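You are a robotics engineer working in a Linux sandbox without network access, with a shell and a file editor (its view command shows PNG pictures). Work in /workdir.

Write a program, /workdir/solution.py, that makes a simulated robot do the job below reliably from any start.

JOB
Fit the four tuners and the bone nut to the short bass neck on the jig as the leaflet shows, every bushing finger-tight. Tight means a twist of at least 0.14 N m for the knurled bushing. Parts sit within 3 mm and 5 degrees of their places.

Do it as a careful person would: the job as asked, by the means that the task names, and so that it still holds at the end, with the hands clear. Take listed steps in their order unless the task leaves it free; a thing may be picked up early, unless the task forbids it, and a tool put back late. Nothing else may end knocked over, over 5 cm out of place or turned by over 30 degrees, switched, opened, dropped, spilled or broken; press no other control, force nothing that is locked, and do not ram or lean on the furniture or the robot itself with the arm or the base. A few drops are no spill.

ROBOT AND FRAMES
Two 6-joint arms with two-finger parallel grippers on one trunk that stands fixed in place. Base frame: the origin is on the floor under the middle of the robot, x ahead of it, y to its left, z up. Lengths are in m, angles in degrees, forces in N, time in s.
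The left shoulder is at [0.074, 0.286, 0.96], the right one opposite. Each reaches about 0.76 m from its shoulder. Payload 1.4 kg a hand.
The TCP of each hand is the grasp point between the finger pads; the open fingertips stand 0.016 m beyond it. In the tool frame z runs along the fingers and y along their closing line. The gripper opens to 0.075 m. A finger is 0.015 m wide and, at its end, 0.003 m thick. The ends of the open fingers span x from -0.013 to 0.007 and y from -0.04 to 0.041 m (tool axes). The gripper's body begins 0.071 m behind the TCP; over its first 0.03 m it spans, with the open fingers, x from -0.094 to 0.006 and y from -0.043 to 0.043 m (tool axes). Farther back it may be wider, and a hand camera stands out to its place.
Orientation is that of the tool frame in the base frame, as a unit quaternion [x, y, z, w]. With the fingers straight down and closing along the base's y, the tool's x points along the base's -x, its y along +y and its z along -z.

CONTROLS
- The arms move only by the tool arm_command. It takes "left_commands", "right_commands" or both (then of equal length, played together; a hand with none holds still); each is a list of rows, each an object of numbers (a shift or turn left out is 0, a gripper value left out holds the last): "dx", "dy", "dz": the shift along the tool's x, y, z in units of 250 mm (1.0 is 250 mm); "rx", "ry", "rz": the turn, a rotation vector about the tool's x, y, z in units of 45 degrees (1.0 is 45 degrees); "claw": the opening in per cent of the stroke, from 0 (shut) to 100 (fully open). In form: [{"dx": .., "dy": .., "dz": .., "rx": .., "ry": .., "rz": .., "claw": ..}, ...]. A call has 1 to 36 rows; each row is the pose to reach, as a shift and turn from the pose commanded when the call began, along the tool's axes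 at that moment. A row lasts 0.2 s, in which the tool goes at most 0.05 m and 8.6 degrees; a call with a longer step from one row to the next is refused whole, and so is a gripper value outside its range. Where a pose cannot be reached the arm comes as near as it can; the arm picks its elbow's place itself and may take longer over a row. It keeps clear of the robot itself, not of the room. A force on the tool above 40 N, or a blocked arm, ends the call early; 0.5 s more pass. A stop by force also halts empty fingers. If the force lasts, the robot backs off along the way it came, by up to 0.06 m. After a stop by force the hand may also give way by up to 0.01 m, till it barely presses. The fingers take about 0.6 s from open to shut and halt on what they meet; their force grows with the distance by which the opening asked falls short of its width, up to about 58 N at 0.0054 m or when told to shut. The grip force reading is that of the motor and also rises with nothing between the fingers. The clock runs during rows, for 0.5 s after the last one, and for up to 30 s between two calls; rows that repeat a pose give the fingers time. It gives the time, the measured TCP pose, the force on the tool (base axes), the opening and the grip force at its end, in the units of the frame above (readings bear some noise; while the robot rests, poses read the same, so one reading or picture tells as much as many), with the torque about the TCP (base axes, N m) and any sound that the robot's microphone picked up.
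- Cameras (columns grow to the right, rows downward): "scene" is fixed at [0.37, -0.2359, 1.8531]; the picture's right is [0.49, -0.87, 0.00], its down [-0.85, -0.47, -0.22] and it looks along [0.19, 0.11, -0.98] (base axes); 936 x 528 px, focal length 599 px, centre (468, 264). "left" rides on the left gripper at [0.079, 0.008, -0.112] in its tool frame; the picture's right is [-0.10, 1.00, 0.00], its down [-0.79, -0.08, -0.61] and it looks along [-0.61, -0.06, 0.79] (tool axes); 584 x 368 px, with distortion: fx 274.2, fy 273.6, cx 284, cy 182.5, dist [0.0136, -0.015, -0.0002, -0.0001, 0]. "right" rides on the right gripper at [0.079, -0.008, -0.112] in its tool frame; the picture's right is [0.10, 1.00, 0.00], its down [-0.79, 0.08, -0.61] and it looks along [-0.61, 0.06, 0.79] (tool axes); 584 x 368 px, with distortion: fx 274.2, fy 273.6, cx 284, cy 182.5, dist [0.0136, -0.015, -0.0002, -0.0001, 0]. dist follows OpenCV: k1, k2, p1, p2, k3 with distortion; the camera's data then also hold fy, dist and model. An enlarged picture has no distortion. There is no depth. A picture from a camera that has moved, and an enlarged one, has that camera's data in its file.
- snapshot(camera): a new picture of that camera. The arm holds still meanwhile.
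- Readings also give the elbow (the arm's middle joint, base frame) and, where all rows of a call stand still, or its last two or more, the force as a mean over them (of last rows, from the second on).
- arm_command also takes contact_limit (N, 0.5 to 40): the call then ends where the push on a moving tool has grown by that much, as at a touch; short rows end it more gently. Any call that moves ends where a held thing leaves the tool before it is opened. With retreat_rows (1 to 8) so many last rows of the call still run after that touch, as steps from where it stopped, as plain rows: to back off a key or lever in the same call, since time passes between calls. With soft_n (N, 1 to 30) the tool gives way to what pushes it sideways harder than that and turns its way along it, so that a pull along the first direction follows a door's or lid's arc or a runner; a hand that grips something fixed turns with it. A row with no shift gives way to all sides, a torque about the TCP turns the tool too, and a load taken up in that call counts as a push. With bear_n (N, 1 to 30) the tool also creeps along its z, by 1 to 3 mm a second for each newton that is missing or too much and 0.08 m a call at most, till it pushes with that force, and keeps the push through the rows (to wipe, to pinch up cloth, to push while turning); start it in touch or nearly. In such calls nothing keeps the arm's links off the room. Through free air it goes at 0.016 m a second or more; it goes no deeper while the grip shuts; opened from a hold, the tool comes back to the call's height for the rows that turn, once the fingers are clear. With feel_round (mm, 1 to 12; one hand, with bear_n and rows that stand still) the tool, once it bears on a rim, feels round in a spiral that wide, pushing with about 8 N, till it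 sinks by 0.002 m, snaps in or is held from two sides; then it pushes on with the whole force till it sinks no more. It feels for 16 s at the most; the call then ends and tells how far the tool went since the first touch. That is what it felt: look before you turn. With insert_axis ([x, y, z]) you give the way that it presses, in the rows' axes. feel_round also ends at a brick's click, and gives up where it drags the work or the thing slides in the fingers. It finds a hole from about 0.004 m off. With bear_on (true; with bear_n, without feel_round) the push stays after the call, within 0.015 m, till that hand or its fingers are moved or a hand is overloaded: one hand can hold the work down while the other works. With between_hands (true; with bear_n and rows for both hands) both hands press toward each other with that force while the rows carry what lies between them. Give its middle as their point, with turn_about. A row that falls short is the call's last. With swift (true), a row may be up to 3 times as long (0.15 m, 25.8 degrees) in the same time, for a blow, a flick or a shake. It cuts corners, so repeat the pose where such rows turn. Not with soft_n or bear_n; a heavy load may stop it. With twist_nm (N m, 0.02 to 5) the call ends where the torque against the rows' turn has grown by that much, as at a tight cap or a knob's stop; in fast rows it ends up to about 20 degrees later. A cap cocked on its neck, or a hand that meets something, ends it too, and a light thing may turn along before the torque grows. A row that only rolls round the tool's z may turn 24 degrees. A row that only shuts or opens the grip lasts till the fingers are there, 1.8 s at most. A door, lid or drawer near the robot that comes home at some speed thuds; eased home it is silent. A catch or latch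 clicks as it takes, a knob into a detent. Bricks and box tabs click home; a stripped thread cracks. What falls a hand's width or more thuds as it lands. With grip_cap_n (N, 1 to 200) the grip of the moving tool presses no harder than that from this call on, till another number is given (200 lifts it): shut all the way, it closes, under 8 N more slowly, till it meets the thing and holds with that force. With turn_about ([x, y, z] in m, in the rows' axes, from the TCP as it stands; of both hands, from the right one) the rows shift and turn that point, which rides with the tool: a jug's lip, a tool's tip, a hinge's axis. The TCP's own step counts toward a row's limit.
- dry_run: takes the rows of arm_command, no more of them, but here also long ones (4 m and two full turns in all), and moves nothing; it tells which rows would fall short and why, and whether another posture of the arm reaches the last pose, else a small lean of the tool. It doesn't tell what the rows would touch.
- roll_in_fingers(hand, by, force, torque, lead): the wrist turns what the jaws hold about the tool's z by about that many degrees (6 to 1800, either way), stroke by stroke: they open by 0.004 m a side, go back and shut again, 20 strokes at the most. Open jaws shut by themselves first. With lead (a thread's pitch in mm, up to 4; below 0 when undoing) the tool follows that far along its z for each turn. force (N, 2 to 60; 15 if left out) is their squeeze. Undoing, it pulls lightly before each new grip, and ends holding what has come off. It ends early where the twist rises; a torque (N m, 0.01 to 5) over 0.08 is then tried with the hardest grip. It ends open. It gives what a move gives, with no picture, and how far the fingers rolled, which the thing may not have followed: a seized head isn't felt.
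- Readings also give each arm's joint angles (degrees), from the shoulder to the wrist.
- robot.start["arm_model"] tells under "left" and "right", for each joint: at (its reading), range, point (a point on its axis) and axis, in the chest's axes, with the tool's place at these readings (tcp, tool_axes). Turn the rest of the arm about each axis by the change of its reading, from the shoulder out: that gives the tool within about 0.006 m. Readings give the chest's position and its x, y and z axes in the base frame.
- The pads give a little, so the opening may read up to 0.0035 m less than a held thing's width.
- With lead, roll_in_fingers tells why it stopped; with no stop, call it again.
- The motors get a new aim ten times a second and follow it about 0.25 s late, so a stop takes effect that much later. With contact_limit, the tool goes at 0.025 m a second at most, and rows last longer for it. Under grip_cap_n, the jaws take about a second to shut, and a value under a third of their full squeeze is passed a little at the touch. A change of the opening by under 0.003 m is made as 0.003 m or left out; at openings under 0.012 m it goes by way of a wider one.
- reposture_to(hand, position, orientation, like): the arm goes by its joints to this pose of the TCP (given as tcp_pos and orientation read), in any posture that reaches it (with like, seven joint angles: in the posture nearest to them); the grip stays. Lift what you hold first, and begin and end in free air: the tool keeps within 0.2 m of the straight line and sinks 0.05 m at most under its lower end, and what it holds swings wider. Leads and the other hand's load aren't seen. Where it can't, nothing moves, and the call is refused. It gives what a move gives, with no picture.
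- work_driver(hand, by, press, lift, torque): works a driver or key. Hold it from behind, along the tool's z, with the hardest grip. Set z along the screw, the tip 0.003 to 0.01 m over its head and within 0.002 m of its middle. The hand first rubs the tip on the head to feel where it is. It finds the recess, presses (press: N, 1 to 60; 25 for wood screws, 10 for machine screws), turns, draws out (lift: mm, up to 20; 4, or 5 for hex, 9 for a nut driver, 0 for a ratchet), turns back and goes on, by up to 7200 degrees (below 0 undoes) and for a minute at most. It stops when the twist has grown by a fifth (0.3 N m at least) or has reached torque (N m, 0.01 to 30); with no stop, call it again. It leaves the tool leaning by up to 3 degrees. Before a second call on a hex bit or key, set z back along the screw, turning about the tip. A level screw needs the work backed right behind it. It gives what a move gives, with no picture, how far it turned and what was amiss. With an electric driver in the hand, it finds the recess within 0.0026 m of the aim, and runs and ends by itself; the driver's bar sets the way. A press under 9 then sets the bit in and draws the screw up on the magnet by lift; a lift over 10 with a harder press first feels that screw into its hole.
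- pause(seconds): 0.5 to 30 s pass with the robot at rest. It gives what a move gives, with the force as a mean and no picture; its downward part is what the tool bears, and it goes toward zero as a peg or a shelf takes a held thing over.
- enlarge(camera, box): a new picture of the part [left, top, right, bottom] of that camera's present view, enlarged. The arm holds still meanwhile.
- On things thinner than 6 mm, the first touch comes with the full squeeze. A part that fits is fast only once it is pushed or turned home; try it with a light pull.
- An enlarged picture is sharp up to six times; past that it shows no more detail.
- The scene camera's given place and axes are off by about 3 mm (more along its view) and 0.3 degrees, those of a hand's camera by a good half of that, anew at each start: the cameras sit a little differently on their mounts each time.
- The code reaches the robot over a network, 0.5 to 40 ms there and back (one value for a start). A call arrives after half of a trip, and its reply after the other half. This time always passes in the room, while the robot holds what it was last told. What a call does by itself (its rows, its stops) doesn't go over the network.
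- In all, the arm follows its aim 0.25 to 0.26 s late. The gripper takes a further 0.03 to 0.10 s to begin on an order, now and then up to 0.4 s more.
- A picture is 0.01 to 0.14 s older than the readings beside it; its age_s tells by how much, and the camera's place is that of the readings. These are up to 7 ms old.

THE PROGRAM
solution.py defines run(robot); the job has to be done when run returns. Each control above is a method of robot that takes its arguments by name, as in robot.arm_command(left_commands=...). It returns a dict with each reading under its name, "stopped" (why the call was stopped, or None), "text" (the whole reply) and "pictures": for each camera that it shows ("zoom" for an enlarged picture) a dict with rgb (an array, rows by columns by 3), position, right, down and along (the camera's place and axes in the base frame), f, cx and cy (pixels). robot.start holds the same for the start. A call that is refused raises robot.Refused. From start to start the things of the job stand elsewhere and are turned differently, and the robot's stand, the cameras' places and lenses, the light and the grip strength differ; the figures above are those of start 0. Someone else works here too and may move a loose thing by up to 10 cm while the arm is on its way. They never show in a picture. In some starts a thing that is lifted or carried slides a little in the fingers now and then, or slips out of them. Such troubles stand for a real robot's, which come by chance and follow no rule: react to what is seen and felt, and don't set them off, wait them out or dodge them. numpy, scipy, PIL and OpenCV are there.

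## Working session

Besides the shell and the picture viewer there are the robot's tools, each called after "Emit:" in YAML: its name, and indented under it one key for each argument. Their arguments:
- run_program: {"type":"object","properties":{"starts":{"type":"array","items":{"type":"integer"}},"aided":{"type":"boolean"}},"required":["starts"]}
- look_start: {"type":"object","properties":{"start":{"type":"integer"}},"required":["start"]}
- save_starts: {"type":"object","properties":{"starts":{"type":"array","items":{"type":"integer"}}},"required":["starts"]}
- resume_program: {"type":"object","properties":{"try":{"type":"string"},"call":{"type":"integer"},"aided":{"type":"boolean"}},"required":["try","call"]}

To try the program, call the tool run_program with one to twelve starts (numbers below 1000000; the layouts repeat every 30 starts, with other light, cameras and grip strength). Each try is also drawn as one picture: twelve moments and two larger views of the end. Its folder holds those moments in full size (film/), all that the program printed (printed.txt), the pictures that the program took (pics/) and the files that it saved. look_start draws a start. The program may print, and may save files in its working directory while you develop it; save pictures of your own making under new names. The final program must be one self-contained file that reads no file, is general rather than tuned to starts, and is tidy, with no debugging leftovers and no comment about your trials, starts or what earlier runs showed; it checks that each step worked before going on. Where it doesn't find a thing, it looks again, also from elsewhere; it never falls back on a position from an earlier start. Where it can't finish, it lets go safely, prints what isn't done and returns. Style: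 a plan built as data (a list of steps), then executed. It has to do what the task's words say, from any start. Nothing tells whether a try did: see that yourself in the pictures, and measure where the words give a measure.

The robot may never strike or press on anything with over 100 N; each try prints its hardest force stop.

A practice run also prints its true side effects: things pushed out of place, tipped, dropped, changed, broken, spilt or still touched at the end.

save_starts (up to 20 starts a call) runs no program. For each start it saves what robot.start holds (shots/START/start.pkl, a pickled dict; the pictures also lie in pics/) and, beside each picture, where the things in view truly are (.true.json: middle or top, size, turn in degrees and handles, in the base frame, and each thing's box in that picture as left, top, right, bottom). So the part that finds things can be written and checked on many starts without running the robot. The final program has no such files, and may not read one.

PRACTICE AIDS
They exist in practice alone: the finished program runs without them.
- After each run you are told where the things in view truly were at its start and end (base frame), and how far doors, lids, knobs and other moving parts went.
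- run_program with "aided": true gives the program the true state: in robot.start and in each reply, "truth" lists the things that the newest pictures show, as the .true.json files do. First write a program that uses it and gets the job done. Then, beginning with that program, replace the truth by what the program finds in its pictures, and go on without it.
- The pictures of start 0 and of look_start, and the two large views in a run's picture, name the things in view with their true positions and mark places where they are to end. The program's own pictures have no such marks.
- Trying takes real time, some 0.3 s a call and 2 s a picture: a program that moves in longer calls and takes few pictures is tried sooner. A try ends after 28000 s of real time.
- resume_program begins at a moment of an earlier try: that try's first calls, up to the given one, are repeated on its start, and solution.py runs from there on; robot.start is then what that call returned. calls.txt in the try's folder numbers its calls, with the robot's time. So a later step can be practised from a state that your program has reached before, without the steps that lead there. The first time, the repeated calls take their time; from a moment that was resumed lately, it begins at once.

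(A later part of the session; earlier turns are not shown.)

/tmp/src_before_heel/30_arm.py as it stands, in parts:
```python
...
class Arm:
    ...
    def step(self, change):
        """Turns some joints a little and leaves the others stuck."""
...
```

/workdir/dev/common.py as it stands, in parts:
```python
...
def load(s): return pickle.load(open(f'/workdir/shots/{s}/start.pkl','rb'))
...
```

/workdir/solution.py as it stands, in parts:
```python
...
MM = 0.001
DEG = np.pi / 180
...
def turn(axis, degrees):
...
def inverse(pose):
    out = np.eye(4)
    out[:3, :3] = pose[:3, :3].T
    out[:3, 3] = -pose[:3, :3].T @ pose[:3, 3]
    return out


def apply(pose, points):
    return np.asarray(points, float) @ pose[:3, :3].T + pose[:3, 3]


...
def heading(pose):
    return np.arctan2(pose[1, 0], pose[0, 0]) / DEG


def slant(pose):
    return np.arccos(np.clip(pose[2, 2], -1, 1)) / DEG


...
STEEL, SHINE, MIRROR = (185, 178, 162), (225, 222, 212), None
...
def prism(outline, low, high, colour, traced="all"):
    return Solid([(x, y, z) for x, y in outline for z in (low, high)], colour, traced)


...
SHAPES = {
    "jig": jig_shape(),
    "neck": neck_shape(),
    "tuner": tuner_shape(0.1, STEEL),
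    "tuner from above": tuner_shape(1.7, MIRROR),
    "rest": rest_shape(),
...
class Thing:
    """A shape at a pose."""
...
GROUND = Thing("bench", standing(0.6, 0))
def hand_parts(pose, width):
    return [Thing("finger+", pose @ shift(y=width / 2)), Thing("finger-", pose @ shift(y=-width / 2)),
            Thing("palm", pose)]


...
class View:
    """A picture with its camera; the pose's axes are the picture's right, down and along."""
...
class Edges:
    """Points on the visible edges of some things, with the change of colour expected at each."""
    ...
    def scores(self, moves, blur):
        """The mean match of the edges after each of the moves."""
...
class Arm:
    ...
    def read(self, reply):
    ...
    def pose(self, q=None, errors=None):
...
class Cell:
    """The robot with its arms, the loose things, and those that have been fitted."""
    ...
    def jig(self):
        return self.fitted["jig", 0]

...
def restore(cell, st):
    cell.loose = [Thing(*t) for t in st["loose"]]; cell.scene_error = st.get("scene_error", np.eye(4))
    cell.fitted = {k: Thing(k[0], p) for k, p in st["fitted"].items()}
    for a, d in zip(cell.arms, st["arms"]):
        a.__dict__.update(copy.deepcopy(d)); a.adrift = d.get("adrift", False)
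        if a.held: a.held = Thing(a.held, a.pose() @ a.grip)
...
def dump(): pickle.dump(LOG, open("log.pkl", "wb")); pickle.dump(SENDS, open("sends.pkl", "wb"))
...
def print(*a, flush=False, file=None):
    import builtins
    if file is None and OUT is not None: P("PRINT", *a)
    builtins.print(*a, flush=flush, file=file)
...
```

```bash
cd /workdir; for r in 047_start162:58 047_start168:116 045_start168:43 045_start162:106; do grep -E "^\[$((${r#*:}+0)) " runs/${r%:*}/log.txt | head -2 | cut -c1-100; done; python dev/t126.py 047_start162:60 047_start168:118 045_start168:45 045_start162:108; python -c "
import cv2,numpy as np
a=cv2.imread('/tmp/v.png');h=a.shape[0]//2;b=np.hstack([a[:h],a[h:]]);cv2.imwrite('/tmp/v.png',cv2.resize(b,None,fx=.7,fy=.7,interpolation=cv2.INTER_AREA))"
```

```text
[58 88s] look l [ 0.2  1.1 -0.2  0.  -0.1  0.1] q 0.72 n 762 cpu 0.2 el 50/56 c -9
[58 88s]  refit tuner [ 0.  -0.  -1.4 -0.4  0.   0.1] q 0.54 n 115 at [  2.7 -43.7  32. ]
[116 184s] look l [-0.  -0.1 -1.3 -0.  -0.   0. ] q 0.75 n 945 cpu 0.3 el 59/45 c 25
[116 184s]  refit tuner [ 0.1 -0.1 -0.1 -0.2 -0.1 -0.1] q 0.64 n 109 at [  1.5 -90.5  29.6]
[43 69s] look l [ 0.7  0.4  0.6 -0.1 -0.   0. ] q 0.75 n 706 cpu 0.3 el 64/53 c 20
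[43 69s]  refit tuner [ 0.  -0.  -0.  -0.1 -0.1  0.3] q 0.58 n 101 at [ 1.8 -0.2 31.5]
[106 164s] look l [ 0.3  0.4 -0.  -0.1  0.1  0.1] q 0.71 n 865 cpu 0.5 el 53/58 c -8
[106 164s]  refit tuner [-0.  -0.1 -0.2 -0.1  0.2 -0.3] q 0.66 n 95 at [   1.5 -135.1   31.6]
```

View /tmp/v.png

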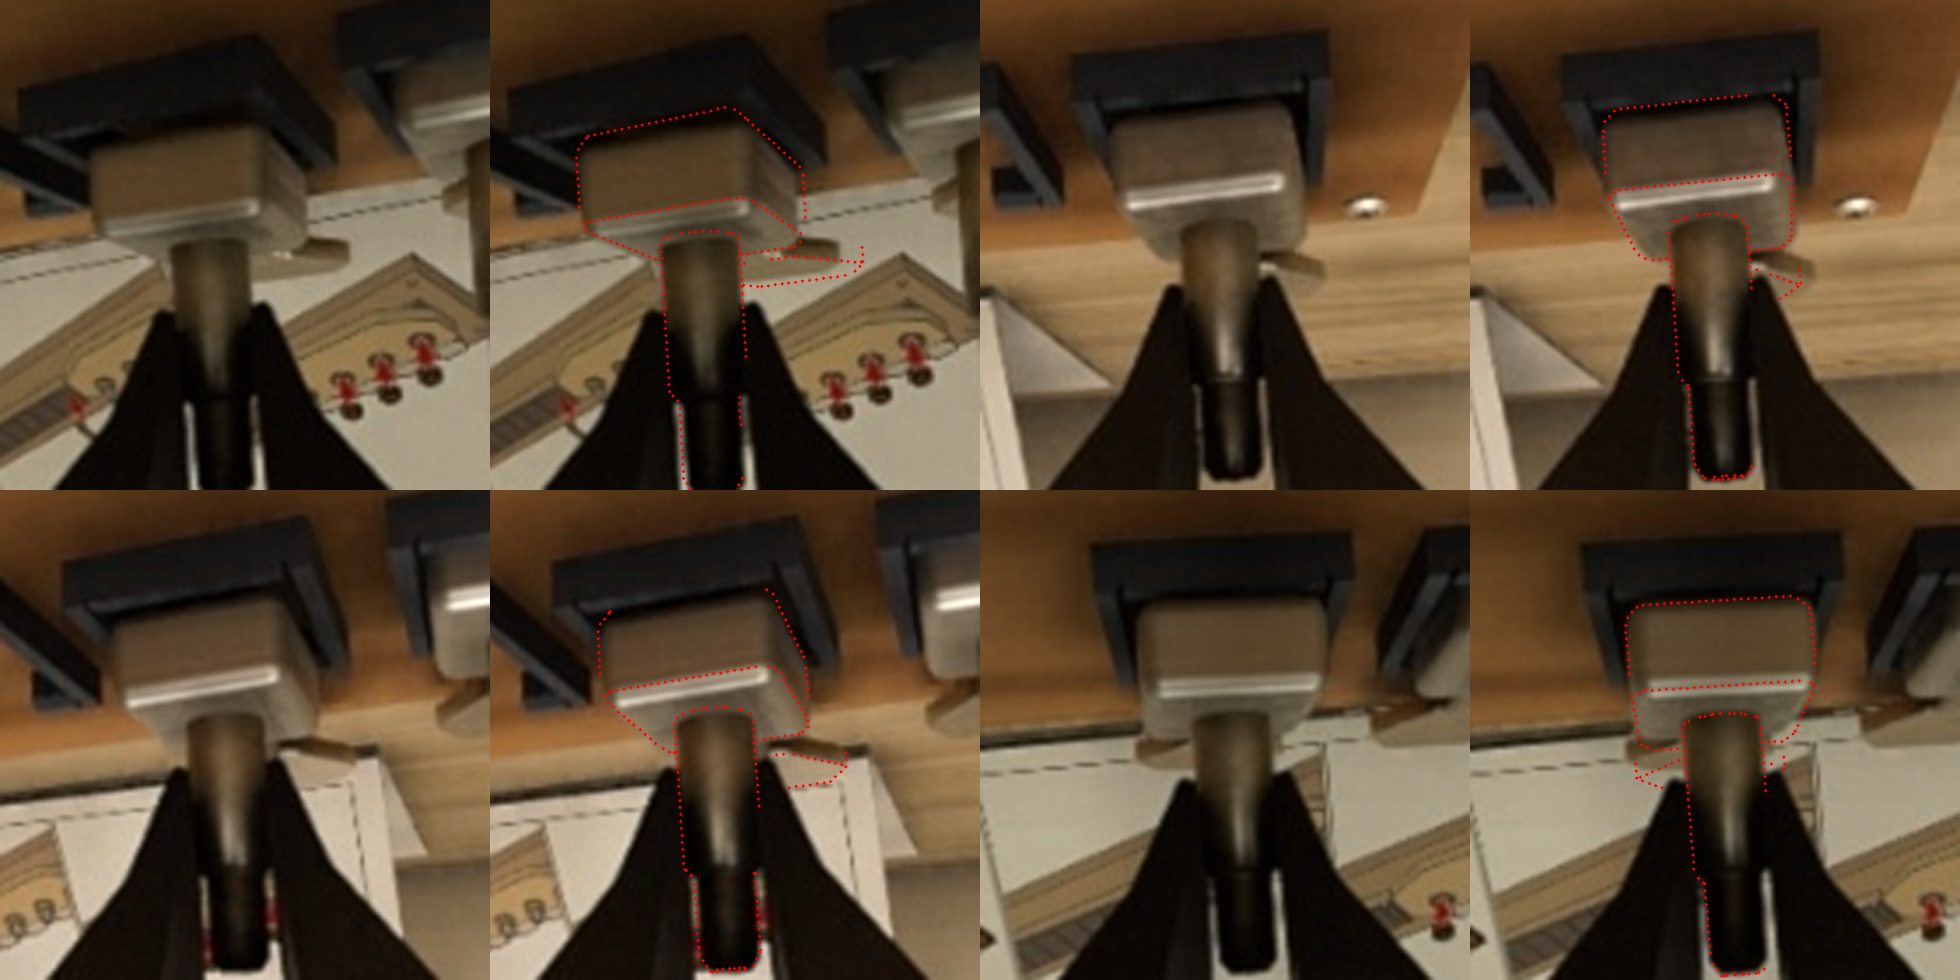

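```bash
cd /workdir; sed -n 190,215p src/20_vision.py; cat > dev/t127.py <<'E'
import pickle,sys,glob,numpy as np
G={'__name__':'sol'};exec(compile(open('/workdir/solution.py').read(),'s','exec'),G);globals().update({k:v for k,v in G.items() if not k.startswith('__')})
class R: pass
r=R();r.start=pickle.load(open('/workdir/shots/0/start.pkl','rb'))
out=[]
for f in sorted(glob.glob('/workdir/runs/*/log.pkl')):
    run=f.split('/')[3]
    if int(run[:3])<20: continue
    try: L=pickle.load(open(f,'rb'))
    except Exception as x: continue
    if not any(e.get('truth') for e in L[:40]): continue
    k=0
    for e in L:
        if e['tag']=='look' and e.get('truth'):
            st=e.get('after',e['state']);a=[a for a in st['arms'] if a['name']==e['arm']][0]
            if a['held']!='tuner': continue
            out.append((run,e)); k+=1
    print(run,k,flush=True)
pickle.dump(out,open('/tmp/held_tuners.pkl','wb'))
E
python dev/t127.py | tr '\n' ';'
```

```text
def best_fit(views, things, others, pivot, sigma, moves, blur=2.0, tries=3):
    """Tries the moves on the views and refines the best few that differ."""
    counts = {view: len(Edges(view, things, others).points) for view in views}
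    sets = [Edges(view, things, others, 4.0 * max(1, count / 250)) for view, count in counts.items() if count >= 10]
    if not sets:
        return Fit(views, things, others, pivot, sigma)
    scores, fits = sum(edges.scores(moves, blur) for edges in sets), []
    probes = sets[-1].points[::len(sets[-1].points) // 6 + 1]
    places = sets[-1].view.project(np.einsum("kab,ib->kia", moves[:, :3, :3], probes) + moves[:, None, :3, 3])
    for _ in range(tries):
        best = scores.argmax()
        if fits and scores[best] < 0.75 * top:
            break
        top = top if fits else scores[best]
        fits.append(Fit(views, things, others, pivot, sigma, (3 * blur, 2 * blur, 3, 1.5), moves[best]))
        scores[np.linalg.norm(places - places[best], axis=2).mean(1) < 3 * blur] = -1
    most = max(fit.count for fit in fits) + 1
    return max(fits, key=lambda fit: fit.quality * min(1, fit.count / most / 0.7))


def grid(pivot, axes, spans, steps):
    """Moves along and about the given axes: spans and steps hold three shifts and three turns."""
    ranges = [np.arange(-round(span / step), round(span / step) + 1) * step if span else [0.0]
              for span, step in zip(spans, steps)]
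036_start30 0;036_start33 0;036_start34 0;036_start35 0;036_start39 0;036_start40 0;036_start41 0;036_start46 0;047_start157 20;047_start162 46;047_start168 48;047_start190 13;047_start191 29;047_start193 16;047_start194 22;047_start195 14;047_start196 13;047_start197 15;047_start198 26;047_start199 22;048_start210 15;048_start211 21;048_start212 24;048_start213 22;048_start216 54;048_start218 25;048_start219 19;048_start222 16;048_start223 22;048_start224 18;048_start226 14;048_start228 13;
```

```bash
cd /workdir; cat > dev/t128.py <<'E'
import pickle,sys,glob,numpy as np
G={'__name__':'sol'};exec(compile(open('/workdir/solution.py').read(),'s','exec'),G);globals().update({k:v for k,v in G.items() if not k.startswith('__')})
class R: pass
r=R();r.start=pickle.load(open('/workdir/shots/0/start.pkl','rb'))
def unpack(p):
    v=View.__new__(View);v.rgb=cv2.imdecode(p['jpg'],1);v.size=np.array(v.rgb.shape[1::-1]);v.focal,v.centre,v.bend,v.pose,v.blurred=p['focal'],p['centre'],p['bend'],p['pose'],{};return v
key = [(x, side * y) for x, y in ((30.6, 5.9), (44.3, 14.7), (55.0, 9.8)) for side in (-1, 1)]
body=SHAPES['tuner'][:3]+SHAPES['tuner'][4:]
SHAPES['body']=body
V={'mir_all':[prism(key,8.2,11.7,MIRROR)],'mir_up':[prism(key,8.2,11.7,MIRROR,'upper')],'steel_all':[prism(key,8.2,11.7,STEEL)],'dark_all':[prism(key,8.2,11.7,(120,100,70))]}
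SHAPES.update(V)
rows=[];yaws=np.arange(-10,10.1,.5)
for run,e in pickle.load(open('/tmp/held_tuners.pkl','rb')):
    cell=Cell(r);restore(cell,e.get('after',e['state']));arm=[x for x in cell.arms if x.name==e['arm']][0]
    T=e['truth'];T=T['things'] if isinstance(T,dict) else T
    p=arm.held.pose;c=apply(p,np.array([20,0,26])*MM)
    T=[t for t in T if t['name']=='bass tuner']
    if not T: continue
    t=min(T,key=lambda t:np.linalg.norm(t['centre']-c))
    if np.linalg.norm(t['centre']-c)>0.02 or apply(inverse(cell.jig.pose),p[:3,3])[0]<-0.03: continue
    err=(t['yaw']+90-(heading(p)-heading(cell.jig.pose))+180)%360-180
    v=unpack(e['view']);others=[Thing('body',p)]+cell.things+hand_parts(arm.pose(),arm.width)+[GROUND]
    moves=np.array([p@turn('z',y)@inverse(p) for y in yaws]);res=[];S={}
    for k in V:
        E=Edges(v,[Thing(k,p)],others,1.5)
        S[k]=E.scores(moves,1.0) if len(E.points)>5 else np.zeros(len(yaws))
        res+=[yaws[S[k].argmax()],S[k].max(),len(E.points)]
    hy=np.arctan2(-arm.pose()[0,1],arm.pose()[1,1])/DEG
    rows.append((run,e['n'],err,hy,180-slant(arm.pose()),apply(inverse(cell.jig.pose),p[:3,3])[2]/MM,res,S))
pickle.dump(rows,open('/tmp/yawrows.pkl','wb'))
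err=np.array([x[2] for x in rows]);print(len(err),'now rms %.2f'%err.std(),'mean %.2f'%err.mean(),np.percentile(abs(err),[50,80,90,95,99]))
for i,k in enumerate(V):
    d=np.array([x[2]-x[6][3*i] for x in rows]);print(k,'rms %.2f mean %.2f'%(d.std(),d.mean()),np.percentile(abs(d),[50,80,90,95,99]))
last=None
for x in rows:
    if last is None or x[0]!=last[0] or x[1]-last[1]>12: print(x[0],x[1],'err %.1f hand %.0f/%.0f z %.0f'%x[2:6],np.round(x[6],2).tolist())
    last=x
E
time python dev/t128.py
```

```text
526 now rms 1.15 mean -0.18 [0.4 0.9 1.8 3.1 4.5]
mir_all rms 4.37 mean 2.18 [ 0.8  9.1  9.9 10.2 10.8]
mir_up rms 5.35 mean 2.65 [ 0.9  9.8 10.2 10.5 12.7]
steel_all rms 4.58 mean 1.55 [ 0.8  9.1  9.9 10.2 11. ]
dark_all rms 4.37 mean 1.61 [ 0.7  8.1  9.9 10.1 10.6]
047_start157 33 err -1.6 hand 6/21 z 51 [-10.0, 0.0, 1.0, -10.0, 0.0, 0.0, -10.0, 0.0, 1.0, -10.0, 0.0, 1.0]
047_start157 70 err -0.1 hand 1/21 z 46 [-10.0, 0.0, 1.0, -10.0, 0.0, 0.0, -10.0, 0.0, 1.0, -10.0, 0.0, 1.0]
047_start157 95 err -0.1 hand -0/21 z 49 [-10.0, 0.0, 1.0, -10.0, 0.0, 1.0, -10.0, 0.0, 1.0, -10.0, 0.0, 1.0]
047_start157 116 err -0.5 hand -5/21 z 45 [0.0, 0.63, 10.0, -1.0, 0.62, 6.0, 0.0, 0.38, 12.0, 0.0, 0.59, 12.0]
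047_start162 32 err -0.4 hand 24/52 z 54 [0.0, 0.45, 41.0, 0.0, 0.37, 28.0, 0.5, 0.4, 50.0, -0.5, 0.49, 55.0]
047_start162 54 err -5.1 hand -17/51 z 37 [-9.5, 0.34, 45.0, -1.5, 0.29, 35.0, 7.0, 0.29, 58.0, 5.5, 0.21, 62.0]
047_start162 157 err -1.1 hand -16/52 z 42 [-1.5, 0.38, 40.0, -2.0, 0.36, 31.0, -1.5, 0.45, 52.0, -1.0, 0.3, 56.0]
047_start162 195 err -0.0 hand 18/48 z 41 [-0.5, 0.56, 32.0, -0.5, 0.52, 21.0, -0.5, 0.42, 44.0, -0.5, 0.61, 46.0]
047_start162 212 err -0.3 hand 11/48 z 43 [1.0, 0.47, 19.0, 2.0, 0.41, 10.0, 0.0, 0.54, 31.0, -1.0, 0.44, 31.0]
047_start168 32 err 1.5 hand 0/45 z 48 [1.0, 0.54, 19.0, 1.0, 0.53, 8.0, 1.0, 0.51, 24.0, 1.0, 0.61, 24.0]
047_start168 71 err -0.9 hand -17/44 z 36 [0.0, 0.45, 39.0, 0.0, 0.35, 29.0, -1.0, 0.41, 52.0, 0.0, 0.48, 56.0]
047_start168 113 err -0.1 hand -12/45 z 44 [-0.5, 0.62, 26.0, -1.0, 0.56, 17.0, -0.5, 0.52, 39.0, 0.5, 0.66, 39.0]
047_start168 177 err -2.6 hand -18/47 z 46 [-0.5, 0.57, 41.0, 3.5, 0.54, 30.0, -0.5, 0.48, 53.0, -2.0, 0.56, 58.0]
047_start190 50 err -0.7 hand 12/32 z 50 [-1.5, 0.49, 15.0, -1.0, 0.59, 8.0, -10.0, 0.35, 20.0, -0.5, 0.45, 20.0]
047_start190 85 err 0.1 hand 18/34 z 44 [-0.5, 0.53, 28.0, 0.0, 0.5, 14.0, -1.0, 0.42, 39.0, -0.5, 0.58, 39.0]
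047_start190 105 err 0.6 hand 23/33 z 46 [0.0, 0.56, 34.0, -0.5, 0.5, 17.0, -0.5, 0.44, 50.0, -0.5, 0.63, 50.0]
047_start190 128 err -0.2 hand 18/32 z 36 [-0.5, 0.56, 27.0, 0.0, 0.48, 12.0, 0.0, 0.6, 38.0, -0.5, 0.51, 38.0]
047_start191 48 err 0.7 hand -1/48 z 50 [2.0, 0.56, 16.0, 2.0, 0.53, 9.0, 1.0, 0.58, 21.0, 2.0, 0.54, 21.0]
047_start191 71 err 0.5 hand -0/48 z 46 [-0.5, 0.42, 18.0, -6.5, 0.43, 11.0, 0.0, 0.49, 23.0, 0.0, 0.44, 23.0]
047_start191 109 err -0.2 hand -6/48 z 44 [-1.5, 0.41, 20.0, -0.5, 0.47, 13.0, -0.5, 0.49, 34.0, 0.0, 0.37, 34.0]
047_start191 137 err 4.3 hand -0/51 z 43 [3.5, 0.41, 18.0, 3.5, 0.43, 15.0, 6.0, 0.25, 31.0, 6.0, 0.2, 31.0]
047_start193 29 err -0.5 hand -42/28 z 52 [0.0, 0.48, 80.0, -0.5, 0.4, 53.0, 0.0, 0.31, 97.0, 0.0, 0.53, 102.0]
047_start193 52 err -1.9 hand 1/22 z 46 [-10.0, 0.0, 1.0, -10.0, 0.0, 0.0, -10.0, 0.0, 1.0, -10.0, 0.0, 1.0]
047_start193 80 err 1.4 hand 65/35 z 50 [1.5, 0.52, 76.0, 1.5, 0.43, 48.0, 1.0, 0.33, 101.0, 1.5, 0.53, 105.0]
047_start193 101 err -0.8 hand 1/24 z 42 [-10.0, 0.0, 1.0, -10.0, 0.0, 1.0, -10.0, 0.0, 1.0, -10.0, 0.0, 1.0]
047_start194 30 err 0.0 hand 6/33 z 52 [-10.0, 0.0, 0.0, -10.0, 0.0, 0.0, -10.0, 0.0, 0.0, -10.0, 0.0, 0.0]
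047_start194 54 err 0.1 hand -1/34 z 49 [-1.5, 0.71, 6.0, -10.0, 0.0, 4.0, -1.5, 0.73, 6.0, -1.5, 0.77, 6.0]
047_start194 77 err 0.1 hand 30/37 z 52 [0.0, 0.61, 47.0, -10.0, 0.61, 28.0, 0.0, 0.66, 60.0, -0.5, 0.5, 63.0]
047_start194 99 err -0.3 hand 0/33 z 46 [-10.0, 0.0, 5.0, -10.0, 0.0, 2.0, -10.0, 0.0, 5.0, -10.0, 0.0, 5.0]
047_start195 30 err -0.9 hand 7/49 z 51 [-0.5, 0.4, 18.0, 8.0, 0.41, 10.0, -5.5, 0.31, 25.0, -1.0, 0.39, 25.0]
047_start195 54 err -0.1 hand -2/44 z 44 [-6.0, 0.47, 16.0, -6.5, 0.4, 8.0, 0.0, 0.46, 20.0, 0.0, 0.45, 20.0]
047_start195 93 err -0.7 hand 35/52 z 42 [-0.5, 0.51, 60.0, -7.0, 0.47, 46.0, 0.0, 0.57, 76.0, 0.0, 0.37, 80.0]
047_start195 113 err -0.0 hand 0/43 z 42 [-5.5, 0.47, 13.0, -5.5, 0.48, 7.0, 0.0, 0.41, 17.0, -5.0, 0.41, 17.0]
047_start196 53 err 0.0 hand 17/26 z 51 [0.0, 0.46, 21.0, 0.5, 0.36, 9.0, 0.0, 0.37, 29.0, 0.0, 0.48, 29.0]
047_start196 77 err -0.1 hand -19/25 z 54 [0.5, 0.4, 33.0, -0.5, 0.24, 17.0, 0.0, 0.45, 49.0, 0.0, 0.45, 49.0]
047_start196 96 err 0.6 hand -5/22 z 54 [-2.0, 0.59, 8.0, -10.0, 0.0, 4.0, -2.5, 0.51, 8.0, -2.0, 0.66, 8.0]
047_start196 116 err -0.0 hand -1/21 z 49 [-10.0, 0.0, 1.0, -10.0, 0.0, 1.0, -10.0, 0.0, 1.0, -10.0, 0.0, 1.0]
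047_start197 31 err 0.4 hand 18/44 z 53 [0.0, 0.36, 26.0, 0.0, 0.32, 15.0, 0.5, 0.31, 40.0, 0.0, 0.43, 40.0]
047_start197 65 err 0.1 hand 0/45 z 47 [-1.0, 0.55, 12.0, -1.0, 0.52, 7.0, -0.5, 0.4, 15.0, -0.5, 0.55, 15.0]
047_start197 91 err -0.0 hand -1/45 z 48 [-5.0, 0.49, 13.0, -0.5, 0.47, 7.0, 0.5, 0.4, 16.0, 0.0, 0.5, 16.0]
047_start197 112 err -0.1 hand 0/45 z 51 [0.5, 0.41, 19.0, 0.0, 0.41, 8.0, 0.5, 0.35, 23.0, 0.5, 0.48, 23.0]
047_start198 31 err 0.5 hand -0/44 z 52 [-0.5, 0.45, 16.0, -0.5, 0.48, 7.0, 0.0, 0.42, 20.0, 0.0, 0.52, 20.0]
047_start198 52 err -0.0 hand -24/43 z 46 [-0.5, 0.44, 47.0, -0.5, 0.41, 32.0, -0.5, 0.37, 60.0, 0.5, 0.49, 65.0]
047_start198 72 err 0.0 hand -1/45 z 47 [-0.5, 0.58, 18.0, -1.0, 0.48, 9.0, -0.5, 0.48, 23.0, -0.5, 0.63, 23.0]
047_start198 103 err -0.2 hand -18/42 z 37 [0.0, 0.54, 41.0, 0.5, 0.59, 28.0, 0.0, 0.37, 54.0, 0.0, 0.6, 57.0]
047_start199 49 err -0.6 hand 1/33 z 51 [-1.5, 0.63, 6.0, -10.0, 0.0, 4.0, -2.0, 0.45, 6.0, -1.5, 0.7, 6.0]
047_start199 86 err 1.6 hand 47/39 z 48 [1.0, 0.54, 72.0, 1.0, 0.44, 45.0, 0.5, 0.48, 90.0, 0.5, 0.48, 94.0]
047_start199 107 err -1.0 hand -1/32 z 42 [-2.0, 0.69, 6.0, -10.0, 0.0, 4.0, -2.0, 0.47, 6.0, -2.0, 0.76, 6.0]
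047_start199 133 err 0.1 hand -0/32 z 47 [-10.0, 0.0, 5.0, -10.0, 0.0, 3.0, -10.0, 0.0, 5.0, -10.0, 0.0, 5.0]
048_start210 60 err 0.0 hand -0/47 z 48 [0.0, 0.47, 13.0, -0.5, 0.42, 10.0, 0.5, 0.42, 17.0, 0.0, 0.51, 17.0]
048_start210 82 err 0.8 hand -1/52 z 45 [0.0, 0.33, 20.0, 1.0, 0.33, 17.0, 0.0, 0.34, 28.0, 0.0, 0.23, 28.0]
048_start210 121 err 0.2 hand -19/52 z 45 [-0.5, 0.57, 46.0, 0.0, 0.53, 34.0, -0.5, 0.62, 56.0, 0.5, 0.41, 61.0]
048_start210 143 err -1.5 hand -19/57 z 51 [-1.5, 0.42, 38.0, -1.5, 0.41, 27.0, -1.0, 0.51, 47.0, -2.0, 0.36, 47.0]
048_start211 30 err 0.6 hand -0/37 z 50 [-0.5, 0.68, 8.0, -10.0, 0.0, 5.0, 0.0, 0.47, 9.0, -0.5, 0.66, 9.0]
048_start211 52 err -0.8 hand 0/34 z 42 [-2.5, 0.63, 10.0, -10.0, 0.0, 4.0, -2.5, 0.48, 10.0, -2.5, 0.69, 10.0]
048_start211 94 err -0.0 hand 1/32 z 43 [-1.5, 0.72, 7.0, -10.0, 0.0, 4.0, -1.5, 0.53, 7.0, -1.5, 0.79, 7.0]
048_start211 115 err -0.1 hand 35/35 z 43 [0.0, 0.5, 53.0, -0.5, 0.38, 34.0, 0.0, 0.57, 68.0, 0.0, 0.42, 73.0]
048_start212 29 err -1.0 hand 1/33 z 53 [-10.0, 0.0, 3.0, -10.0, 0.0, 2.0, -10.0, 0.0, 3.0, -10.0, 0.0, 3.0]
048_start212 52 err 1.6 hand -48/41 z 52 [1.5, 0.45, 74.0, 1.0, 0.38, 47.0, 3.5, 0.4, 97.0, 1.5, 0.42, 101.0]
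048_start212 139 err 0.4 hand -1/33 z 48 [-10.0, 0.0, 3.0, -10.0, 0.0, 2.0, -10.0, 0.0, 3.0, -10.0, 0.0, 3.0]
048_start212 162 err 0.2 hand 1/32 z 43 [-10.0, 0.0, 3.0, -10.0, 0.0, 2.0, -10.0, 0.0, 3.0, -10.0, 0.0, 3.0]
048_start213 32 err 2.0 hand -1/25 z 49 [-10.0, 0.0, 1.0, -10.0, 0.0, 1.0, -10.0, 0.0, 1.0, -10.0, 0.0, 1.0]
048_start213 76 err -0.4 hand -0/25 z 46 [-10.0, 0.0, 1.0, -10.0, 0.0, 1.0, -10.0, 0.0, 1.0, -10.0, 0.0, 1.0]
048_start213 97 err -0.4 hand 0/25 z 46 [-10.0, 0.0, 1.0, -10.0, 0.0, 0.0, -10.0, 0.0, 1.0, -10.0, 0.0, 1.0]
048_start213 133 err 0.0 hand 0/22 z 44 [-10.0, 0.0, 1.0, -10.0, 0.0, 1.0, -10.0, 0.0, 1.0, -10.0, 0.0, 1.0]
048_start216 54 err 0.4 hand -0/44 z 52 [-0.5, 0.42, 17.0, 0.0, 0.43, 7.0, -0.5, 0.32, 22.0, -0.5, 0.44, 22.0]
048_start216 105 err 0.9 hand 0/44 z 50 [2.0, 0.62, 14.0, 1.5, 0.65, 7.0, 2.0, 0.52, 18.0, 2.0, 0.7, 18.0]
048_start216 140 err -3.4 hand -18/44 z 48 [-3.0, 0.47, 37.0, -3.0, 0.35, 25.0, -2.5, 0.49, 51.0, -2.5, 0.38, 53.0]
048_start216 266 err 4.9 hand 0/46 z 64 [5.0, 0.48, 15.0, 5.0, 0.61, 8.0, 4.5, 0.4, 20.0, 4.5, 0.55, 20.0]
048_start216 281 err 5.0 hand -1/45 z 39 [4.5, 0.48, 17.0, -7.0, 0.36, 8.0, 4.0, 0.54, 23.0, 4.0, 0.53, 23.0]
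048_start218 32 err 0.2 hand -0/44 z 51 [0.0, 0.64, 18.0, 0.0, 0.63, 10.0, 0.5, 0.56, 21.0, 0.5, 0.68, 21.0]
048_start218 60 err 0.2 hand -17/45 z 52 [0.5, 0.54, 37.0, 0.5, 0.49, 24.0, -0.5, 0.43, 50.0, 0.5, 0.6, 52.0]
048_start218 82 err -0.4 hand -0/46 z 49 [0.0, 0.52, 21.0, -0.5, 0.63, 11.0, 0.0, 0.44, 25.0, 0.0, 0.58, 25.0]
048_start218 114 err -0.7 hand -0/43 z 36 [0.0, 0.62, 16.0, -0.5, 0.62, 7.0, 0.5, 0.53, 20.0, 0.5, 0.65, 20.0]
048_start219 48 err -0.6 hand -1/45 z 50 [-1.0, 0.46, 15.0, -0.5, 0.46, 7.0, -0.5, 0.39, 20.0, -0.5, 0.5, 20.0]
048_start219 94 err -0.3 hand -1/44 z 43 [-1.5, 0.67, 14.0, -1.5, 0.61, 7.0, -1.0, 0.46, 18.0, -1.5, 0.63, 18.0]
048_start219 119 err 0.1 hand -0/49 z 47 [0.0, 0.55, 17.0, 0.5, 0.52, 9.0, 0.0, 0.57, 25.0, 1.5, 0.49, 25.0]
048_start219 140 err -0.0 hand -12/49 z 45 [0.5, 0.52, 30.0, 0.0, 0.48, 20.0, -0.5, 0.55, 42.0, 0.5, 0.5, 44.0]
048_start222 34 err 1.1 hand 24/51 z 50 [1.0, 0.44, 40.0, 1.0, 0.38, 28.0, 1.5, 0.43, 51.0, 1.0, 0.44, 55.0]
048_start222 58 err -0.3 hand -10/51 z 38 [-1.0, 0.43, 29.0, -1.5, 0.4, 24.0, -1.0, 0.52, 42.0, -0.5, 0.36, 44.0]
048_start222 79 err -0.3 hand 6/48 z 41 [0.0, 0.41, 17.0, -0.5, 0.41, 12.0, 0.0, 0.49, 25.0, -0.5, 0.47, 25.0]
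048_start222 100 err 0.3 hand 6/47 z 40 [0.0, 0.48, 18.0, 0.5, 0.48, 11.0, 0.0, 0.48, 27.0, 0.0, 0.46, 27.0]
048_start223 31 err -0.5 hand -42/29 z 54 [0.0, 0.48, 80.0, 0.0, 0.38, 53.0, 0.0, 0.34, 97.0, 0.0, 0.52, 102.0]
048_start223 53 err 0.7 hand 6/22 z 45 [-10.0, 0.0, 1.0, -10.0, 0.0, 1.0, -10.0, 0.0, 1.0, -10.0, 0.0, 1.0]
048_start223 74 err 0.5 hand 64/35 z 44 [1.0, 0.59, 77.0, 1.5, 0.54, 49.0, 1.0, 0.39, 101.0, 1.0, 0.62, 106.0]
048_start223 110 err -0.4 hand 1/25 z 44 [-10.0, 0.0, 1.0, -10.0, 0.0, 1.0, -10.0, 0.0, 1.0, -10.0, 0.0, 1.0]
048_start224 31 err -0.5 hand 0/37 z 54 [-1.5, 0.58, 6.0, -10.0, 0.0, 3.0, -2.0, 0.48, 7.0, -1.5, 0.56, 7.0]
048_start224 61 err -0.4 hand -1/34 z 48 [-1.5, 0.68, 6.0, -10.0, 0.0, 4.0, -1.5, 0.71, 6.0, -1.5, 0.75, 6.0]
048_start224 82 err 0.5 hand 28/35 z 48 [-0.5, 0.6, 43.0, -0.5, 0.49, 26.0, 0.5, 0.52, 57.0, 0.0, 0.59, 59.0]
048_start224 108 err -0.4 hand -5/32 z 43 [-1.0, 0.4, 19.0, -7.0, 0.34, 8.0, 0.5, 0.39, 26.0, -0.5, 0.42, 26.0]
048_start226 51 err -0.0 hand 18/25 z 50 [0.5, 0.64, 21.0, 0.5, 0.58, 9.0, 0.5, 0.32, 29.0, 0.5, 0.51, 29.0]
048_start226 69 err -0.4 hand -13/25 z 44 [0.0, 0.63, 26.0, 0.0, 0.55, 12.0, 0.5, 0.37, 37.0, 0.0, 0.55, 37.0]
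048_start226 91 err 0.2 hand -5/21 z 51 [0.0, 0.53, 11.0, -2.5, 0.54, 6.0, -3.5, 0.39, 12.0, 0.0, 0.56, 12.0]
048_start226 111 err -1.1 hand -0/21 z 46 [-10.0, 0.0, 1.0, -10.0, 0.0, 1.0, -10.0, 0.0, 1.0, -10.0, 0.0, 1.0]
048_start228 31 err 0.6 hand -0/44 z 51 [-0.5, 0.51, 15.0, -0.5, 0.52, 7.0, 0.0, 0.42, 19.0, 0.0, 0.54, 19.0]
048_start228 52 err 1.9 hand -23/44 z 43 [1.0, 0.42, 46.0, 1.5, 0.38, 33.0, 1.0, 0.37, 59.0, 1.0, 0.49, 63.0]
048_start228 70 err 0.6 hand -0/43 z 37 [-1.0, 0.51, 13.0, -1.0, 0.4, 8.0, 0.0, 0.43, 17.0, -0.5, 0.57, 17.0]
048_start228 96 err -0.4 hand -17/49 z 50 [0.0, 0.47, 39.0, -0.5, 0.38, 29.0, 0.0, 0.57, 52.0, 0.0, 0.39, 56.0]
real	0m14.390s
user	0m14.354s
sys	0m0.224s
```

```bash
cd /workdir; grep -l "no clear way" runs/*/log.txt; grep -h -E "HEEL|TRUE|AGAIN|OVER|HEAD" runs/048_start21[0138]/log.txt | cut -c1-110; echo; for f in runs/048*/log.txt; do grep -h -E "HEEL" $f | awk '{printf "%s ", $5}'; echo; done; cat > dev/t129.py <<'E'
import pickle,sys,glob,numpy as np
for f in sorted(glob.glob('/workdir/runs/047*/log.pkl')):
    L=pickle.load(open(f,'rb'));out=[];step=None;last=None
    for e in L:
        if e['tag']=='step': step=e['step']
        T=e.get('truth')
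        if not T: continue
        T=T['things'] if isinstance(T,dict) else T
        n=[t for t in T if 'neck' in t['name']]
        if n and n[0]['centre'][2]>0.77 and step and not step.startswith(('tuner','the neck')):
            x=round(n[0]['centre'][0]*1000)%50
            if x!=last: out.append((step[:9]+step[-6:],e['n'],x));last=x
    print(f.split('/')[3],out)
E
python dev/t129.py
```

```text
runs/048_start216/log.txt
[195 341s] HEEL lag 6.6 q 0.88 n 607
[196 341s] TRUE lag [([0.69, -0.098, 0.779], 0)] [(0, 0.73, 0.784), (0, 0.73, 0.784), (0, 0.731, 0.784), (0, 0
[212 369s] HEEL lag -2.6 q 0.84 n 602
[213 369s] TRUE lag [([0.694, -0.098, 0.779], 0)] [(0, 0.73, 0.784), (0, 0.73, 0.784), (0, 0.73, 0.784), (0, 0
[213 369s] AGAIN
[214 369s] HEEL lag -2.6 q 0.84 n 602
[215 369s] TRUE lag [([0.694, -0.098, 0.779], 0)] [(0, 0.73, 0.784), (0, 0.73, 0.784), (0, 0.73, 0.784), (0, 0
[230 394s] HEEL lag -2.6 q 0.84 n 602
[231 394s] TRUE lag [([0.694, -0.098, 0.779], 0)] [(0, 0.73, 0.784), (0, 0.73, 0.784), (0, 0.73, 0.784), (0, 0
[231 394s] OVER
[253 427s] HEEL lag -7.3 q 0.87 n 595
[254 427s] TRUE lag [([0.696, -0.098, 0.779], 0)] [(0, 0.73, 0.784), (0, 0.73, 0.784), (0, 0.729, 0.784), (0, 
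[254 427s] HEAD
[276 462s] HEEL lag -1.8 q 0.82 n 605
[277 462s] TRUE lag [([0.694, -0.098, 0.779], 0)] [(0, 0.731, 0.784), (0, 0.73, 0.784), (0, 0.73, 0.784), (0, 
[186 282s] HEEL lag 3.2 q 0.88 n 582
[187 282s] TRUE lag [([0.641, 0.151, 0.779], 0)] [(0, 0.679, 0.784), (0, 0.68, 0.784), (0, 0.68, 0.784), (0, 0
[211 322s] HEEL lag -2.4 q 0.88 n 585
[212 322s] TRUE lag [([0.644, 0.151, 0.779], 0)] [(0, 0.68, 0.784), (0, 0.68, 0.784), (0, 0.68, 0.784), (0, 0.
[212 322s] AGAIN
[213 322s] HEEL lag -2.4 q 0.89 n 585
[214 322s] TRUE lag [([0.644, 0.151, 0.779], 0)] [(0, 0.68, 0.784), (0, 0.68, 0.784), (0, 0.68, 0.784), (0, 0.
[229 350s] HEEL lag -2.4 q 0.88 n 585
[230 350s] TRUE lag [([0.644, 0.151, 0.779], 0)] [(0, 0.68, 0.784), (0, 0.68, 0.784), (0, 0.68, 0.784), (0, 0.
[230 350s] OVER
[252 385s] HEEL lag -7.4 q 0.89 n 587
[253 385s] TRUE lag [([0.646, 0.151, 0.779], 0)] [(0, 0.681, 0.784), (0, 0.679, 0.784), (0, 0.68, 0.784), (0, 
[253 385s] HEAD
[275 418s] HEEL lag -2.9 q 0.87 n 583
[276 418s] TRUE lag [([0.645, 0.151, 0.779], 0)] [(0, 0.681, 0.784), (0, 0.68, 0.784), (0, 0.68, 0.784), (0, 0
[182 267s] HEEL lag 3.1 q 0.93 n 575
[183 267s] TRUE lag [([0.592, 0.152, 0.779], 0)] [(0, 0.63, 0.784), (0, 0.63, 0.784), (0, 0.63, 0.784), (0, 0.
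[206 305s] HEEL lag -3.6 q 0.93 n 566
[207 305s] TRUE lag [([0.595, 0.152, 0.779], 0)] [(0, 0.63, 0.784), (0, 0.63, 0.784), (0, 0.63, 0.784), (0, 0.
[207 305s] AGAIN
[208 305s] HEEL lag -3.6 q 0.93 n 566
[209 305s] TRUE lag [([0.595, 0.152, 0.779], 0)] [(0, 0.63, 0.784), (0, 0.63, 0.784), (0, 0.63, 0.784), (0, 0.
[224 332s] HEEL lag -3.8 q 0.93 n 566
[225 332s] TRUE lag [([0.595, 0.152, 0.779], 0)] [(0, 0.63, 0.784), (0, 0.63, 0.784), (0, 0.63, 0.784), (0, 0.
[225 332s] OVER
[247 366s] HEEL lag -7.0 q 0.94 n 558
[248 366s] TRUE lag [([0.596, 0.151, 0.779], 0)] [(0, 0.629, 0.784), (0, 0.63, 0.784), (0, 0.631, 0.784), (0, 
[248 366s] HEAD
[270 398s] HEEL lag -1.6 q 0.92 n 568
[271 398s] TRUE lag [([0.594, 0.152, 0.779], 0)] [(0, 0.63, 0.784), (0, 0.63, 0.784), (0, 0.631, 0.784), (0, 0
[181 271s] HEEL lag 6.5 q 0.90 n 588
[182 271s] TRUE lag [([0.69, 0.102, 0.779], 0)] [(0, 0.731, 0.784), (0, 0.73, 0.784), (0, 0.729, 0.784), (0, 0
[205 310s] HEEL lag 0.3 q 0.89 n 561
[206 310s] TRUE lag [([0.693, 0.102, 0.779], 0)] [(0, 0.73, 0.784), (0, 0.73, 0.784), (0, 0.73, 0.784), (0, 0.
[206 310s] AGAIN
[207 310s] HEEL lag 0.3 q 0.89 n 561
[208 310s] TRUE lag [([0.693, 0.102, 0.779], 0)] [(0, 0.73, 0.784), (0, 0.73, 0.784), (0, 0.73, 0.784), (0, 0.
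[225 339s] HEEL lag -1.3 q 0.89 n 552
[226 339s] TRUE lag [([0.694, 0.102, 0.779], 0)] [(0, 0.73, 0.784), (0, 0.73, 0.784), (0, 0.73, 0.784), (0, 0.
[226 339s] OVER
[248 374s] HEEL lag -7.2 q 0.91 n 522
[249 374s] TRUE lag [([0.696, 0.102, 0.779], 0)] [(0, 0.729, 0.784), (0, 0.73, 0.784), (0, 0.731, 0.784), (0, 
[249 374s] HEAD
[271 407s] HEEL lag -1.7 q 0.87 n 550
[272 407s] TRUE lag [([0.694, 0.102, 0.779], 0)] [(0, 0.73, 0.784), (0, 0.731, 0.784), (0, 0.731, 0.784), (0, 

6.6 -2.6 -2.6 -2.6 -7.3 -1.8 
3.2 -2.4 -2.4 -2.4 -7.4 -2.9 
-1.5 -1.5 -1.5 -7.1 -1.9 
3.1 -3.6 -3.6 -3.8 -7.0 -1.6 

6.5 0.3 0.3 -1.3 -7.2 -1.7 
3.5 -1.9 -1.9 -1.9 -7.2 -1.6 
4.0 -4.3 -4.3 -4.3 -7.1 -1.4 
1.4 1.4 1.2 -7.3 -1.4 
2.3 2.3 0.3 -7.4 -1.7 
1.7 1.7 -1.4 -7.0 -1.9 
4.1 -3.9 -3.9 -3.9 -7.1 -1.6 
047_start157 [('washer 2 s post', 168, 41), ('bushing 2 tight', 244, 42), ('bushing 2 tight', 249, 41), ('bushing 2 tight', 259, 42), ('bushing 2 tight', 404, 43)]
047_start162 [('washer 4 s post', 253, 41), ('bushing 4 tight', 321, 42), ('bushing 4 tight', 374, 43), ('bushing 4 tight', 377, 42), ('bushing 4 tight', 380, 43), ('bushing 4 tight', 413, 42), ('bushing 4 tight', 417, 41), ('bushing 4 tight', 470, 44)]
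047_start168 [('washer 1 s post', 241, 43), ('bushing 1s post', 286, 42), ('bushing 1 tight', 299, 43), ('bushing 1 tight', 458, 44)]
047_start190 [('washer 2 s post', 203, 44), ('bushing 2s post', 244, 43), ('bushing 2s post', 248, 44), ('bushing 2 tight', 409, 45)]
047_start191 [('washer 3 s post', 217, 42), ('bushing 3 tight', 361, 43), ('bushing 3 tight', 364, 42), ('bushing 3 tight', 370, 43), ('bushing 3 tight', 373, 42), ('bushing 3 tight', 376, 43), ('bushing 3 tight', 379, 42), ('bushing 3 tight', 382, 43), ('bushing 3 tight', 401, 42), ('bushing 3 tight', 404, 43), ('bushing 3 tight', 420, 42), ('bushing 3 tight', 440, 41), ('bushing 3 tight', 481, 44), ('bushing 3 tight', 495, 45)]
047_start193 [('washer 1 s post', 143, 43), ('bushing 1s post', 184, 42), ('bushing 1 tight', 194, 43), ('bushing 1 tight', 197, 42), ('bushing 1 tight', 203, 43), ('bushing 1 tight', 292, 42), ('bushing 1 tight', 316, 41), ('bushing 1 tight', 347, 42), ('bushing 1 tight', 364, 43)]
047_start194 [('washer 3 s post', 169, 40), ('bushing 3 tight', 252, 41), ('bushing 3 tight', 261, 40), ('bushing 3 tight', 264, 41), ('bushing 3 tight', 336, 40), ('bushing 3 tight', 371, 43), ('bushing 3 tight', 402, 44)]
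047_start195 [('washer 3 s post', 159, 43), ('bushing 3 tight', 270, 44), ('bushing 3 tight', 329, 43), ('bushing 3 tight', 367, 42), ('bushing 3 tight', 372, 43), ('bushing 3 tight', 377, 42), ('bushing 3 tight', 411, 43)]
047_start196 [('washer 3 s post', 160, 43), ('bushing 3 tight', 282, 44), ('bushing 3 tight', 308, 43)]
047_start197 [('washer 1 s post', 159, 41), ('bushing 1 tight', 224, 42), ('bushing 1 tight', 227, 41), ('bushing 1 tight', 230, 42), ('bushing 1 tight', 233, 41), ('bushing 1 tight', 242, 42), ('bushing 1 tight', 245, 41), ('bushing 1 tight', 254, 42), ('bushing 1 tight', 263, 41), ('bushing 1 tight', 287, 42), ('bushing 1 tight', 296, 41), ('bushing 1 tight', 375, 43), ('bushing 1 tight', 390, 44)]
047_start198 [('washer 1 s post', 167, 40), ('bushing 1 tight', 240, 41), ('bushing 1 tight', 326, 40), ('bushing 1 tight', 367, 43), ('bushing 1 tight', 378, 44), ('bushing 1 tight', 404, 43), ('bushing 1 tight', 415, 44)]
047_start199 [('washer 4 s post', 182, 42), ('bushing 4 tight', 253, 43), ('bushing 4 tight', 335, 44), ('bushing 4 tight', 339, 43)]
```

```bash
cd /workdir; ls runs/046_start184 runs/046_start184/film | head -40; for d in $(ls runs | cut -c1-3 | uniq | tail -12); do f=$(ls -d runs/${d}_* | head -1); echo $d $(ls -d runs/${d}_* | wc -l) $(grep -c "STEP" $f/log.txt) $(tail -1 $f/log.txt | cut -c1-60); done
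```

```text
runs/046_start184:
calls.txt
film
film.png
log.pkl
log.txt
pics
printed.txt
sends.pkl
solution.py

runs/046_start184/film:
00_0s.png
01_34s.png
02_51s.png
03_95s.png
04_120s.png
05_145s.png
06_211s.png
07_270s.png
08_366s.png
09_486s.png
10_568s.png
11_700s.png
033 1 0 [78 121s] wait [-0. -0. -0. -3. -0. -0.] lag [ 0.03 0.29
034 8 14 [435 648s] LEFT []
035 6 16 [738 1636s] LEFT ['bushing 4 on its post', 'bushing 4 tight'
036 8 0 [195 268s] PRINT round 6 no arm can take the washer where it
041 8 0 [43 81s] SURVEY [('tuner', 4), ('bushing', 4), ('washer', 4)
042 10 14 [601 865s] LEFT []
043 1 0 [643 973s] ABOVE nut False q 0.87 n 81
044 12 15 [739 1418s] LEFT []
045 12 15 [540 1020s] LEFT []
046 10 0 [121 232s] RESULT tuner lacking 0 [(array([490.3, 134.3, 740
047 12 8 [429 835s] fingers 45.8 -> 46.0 0 N
048 12 6 [277 462s] TRUE lag [([0.694, -0.098, 0.779], 0)] [(0, 0.731
```

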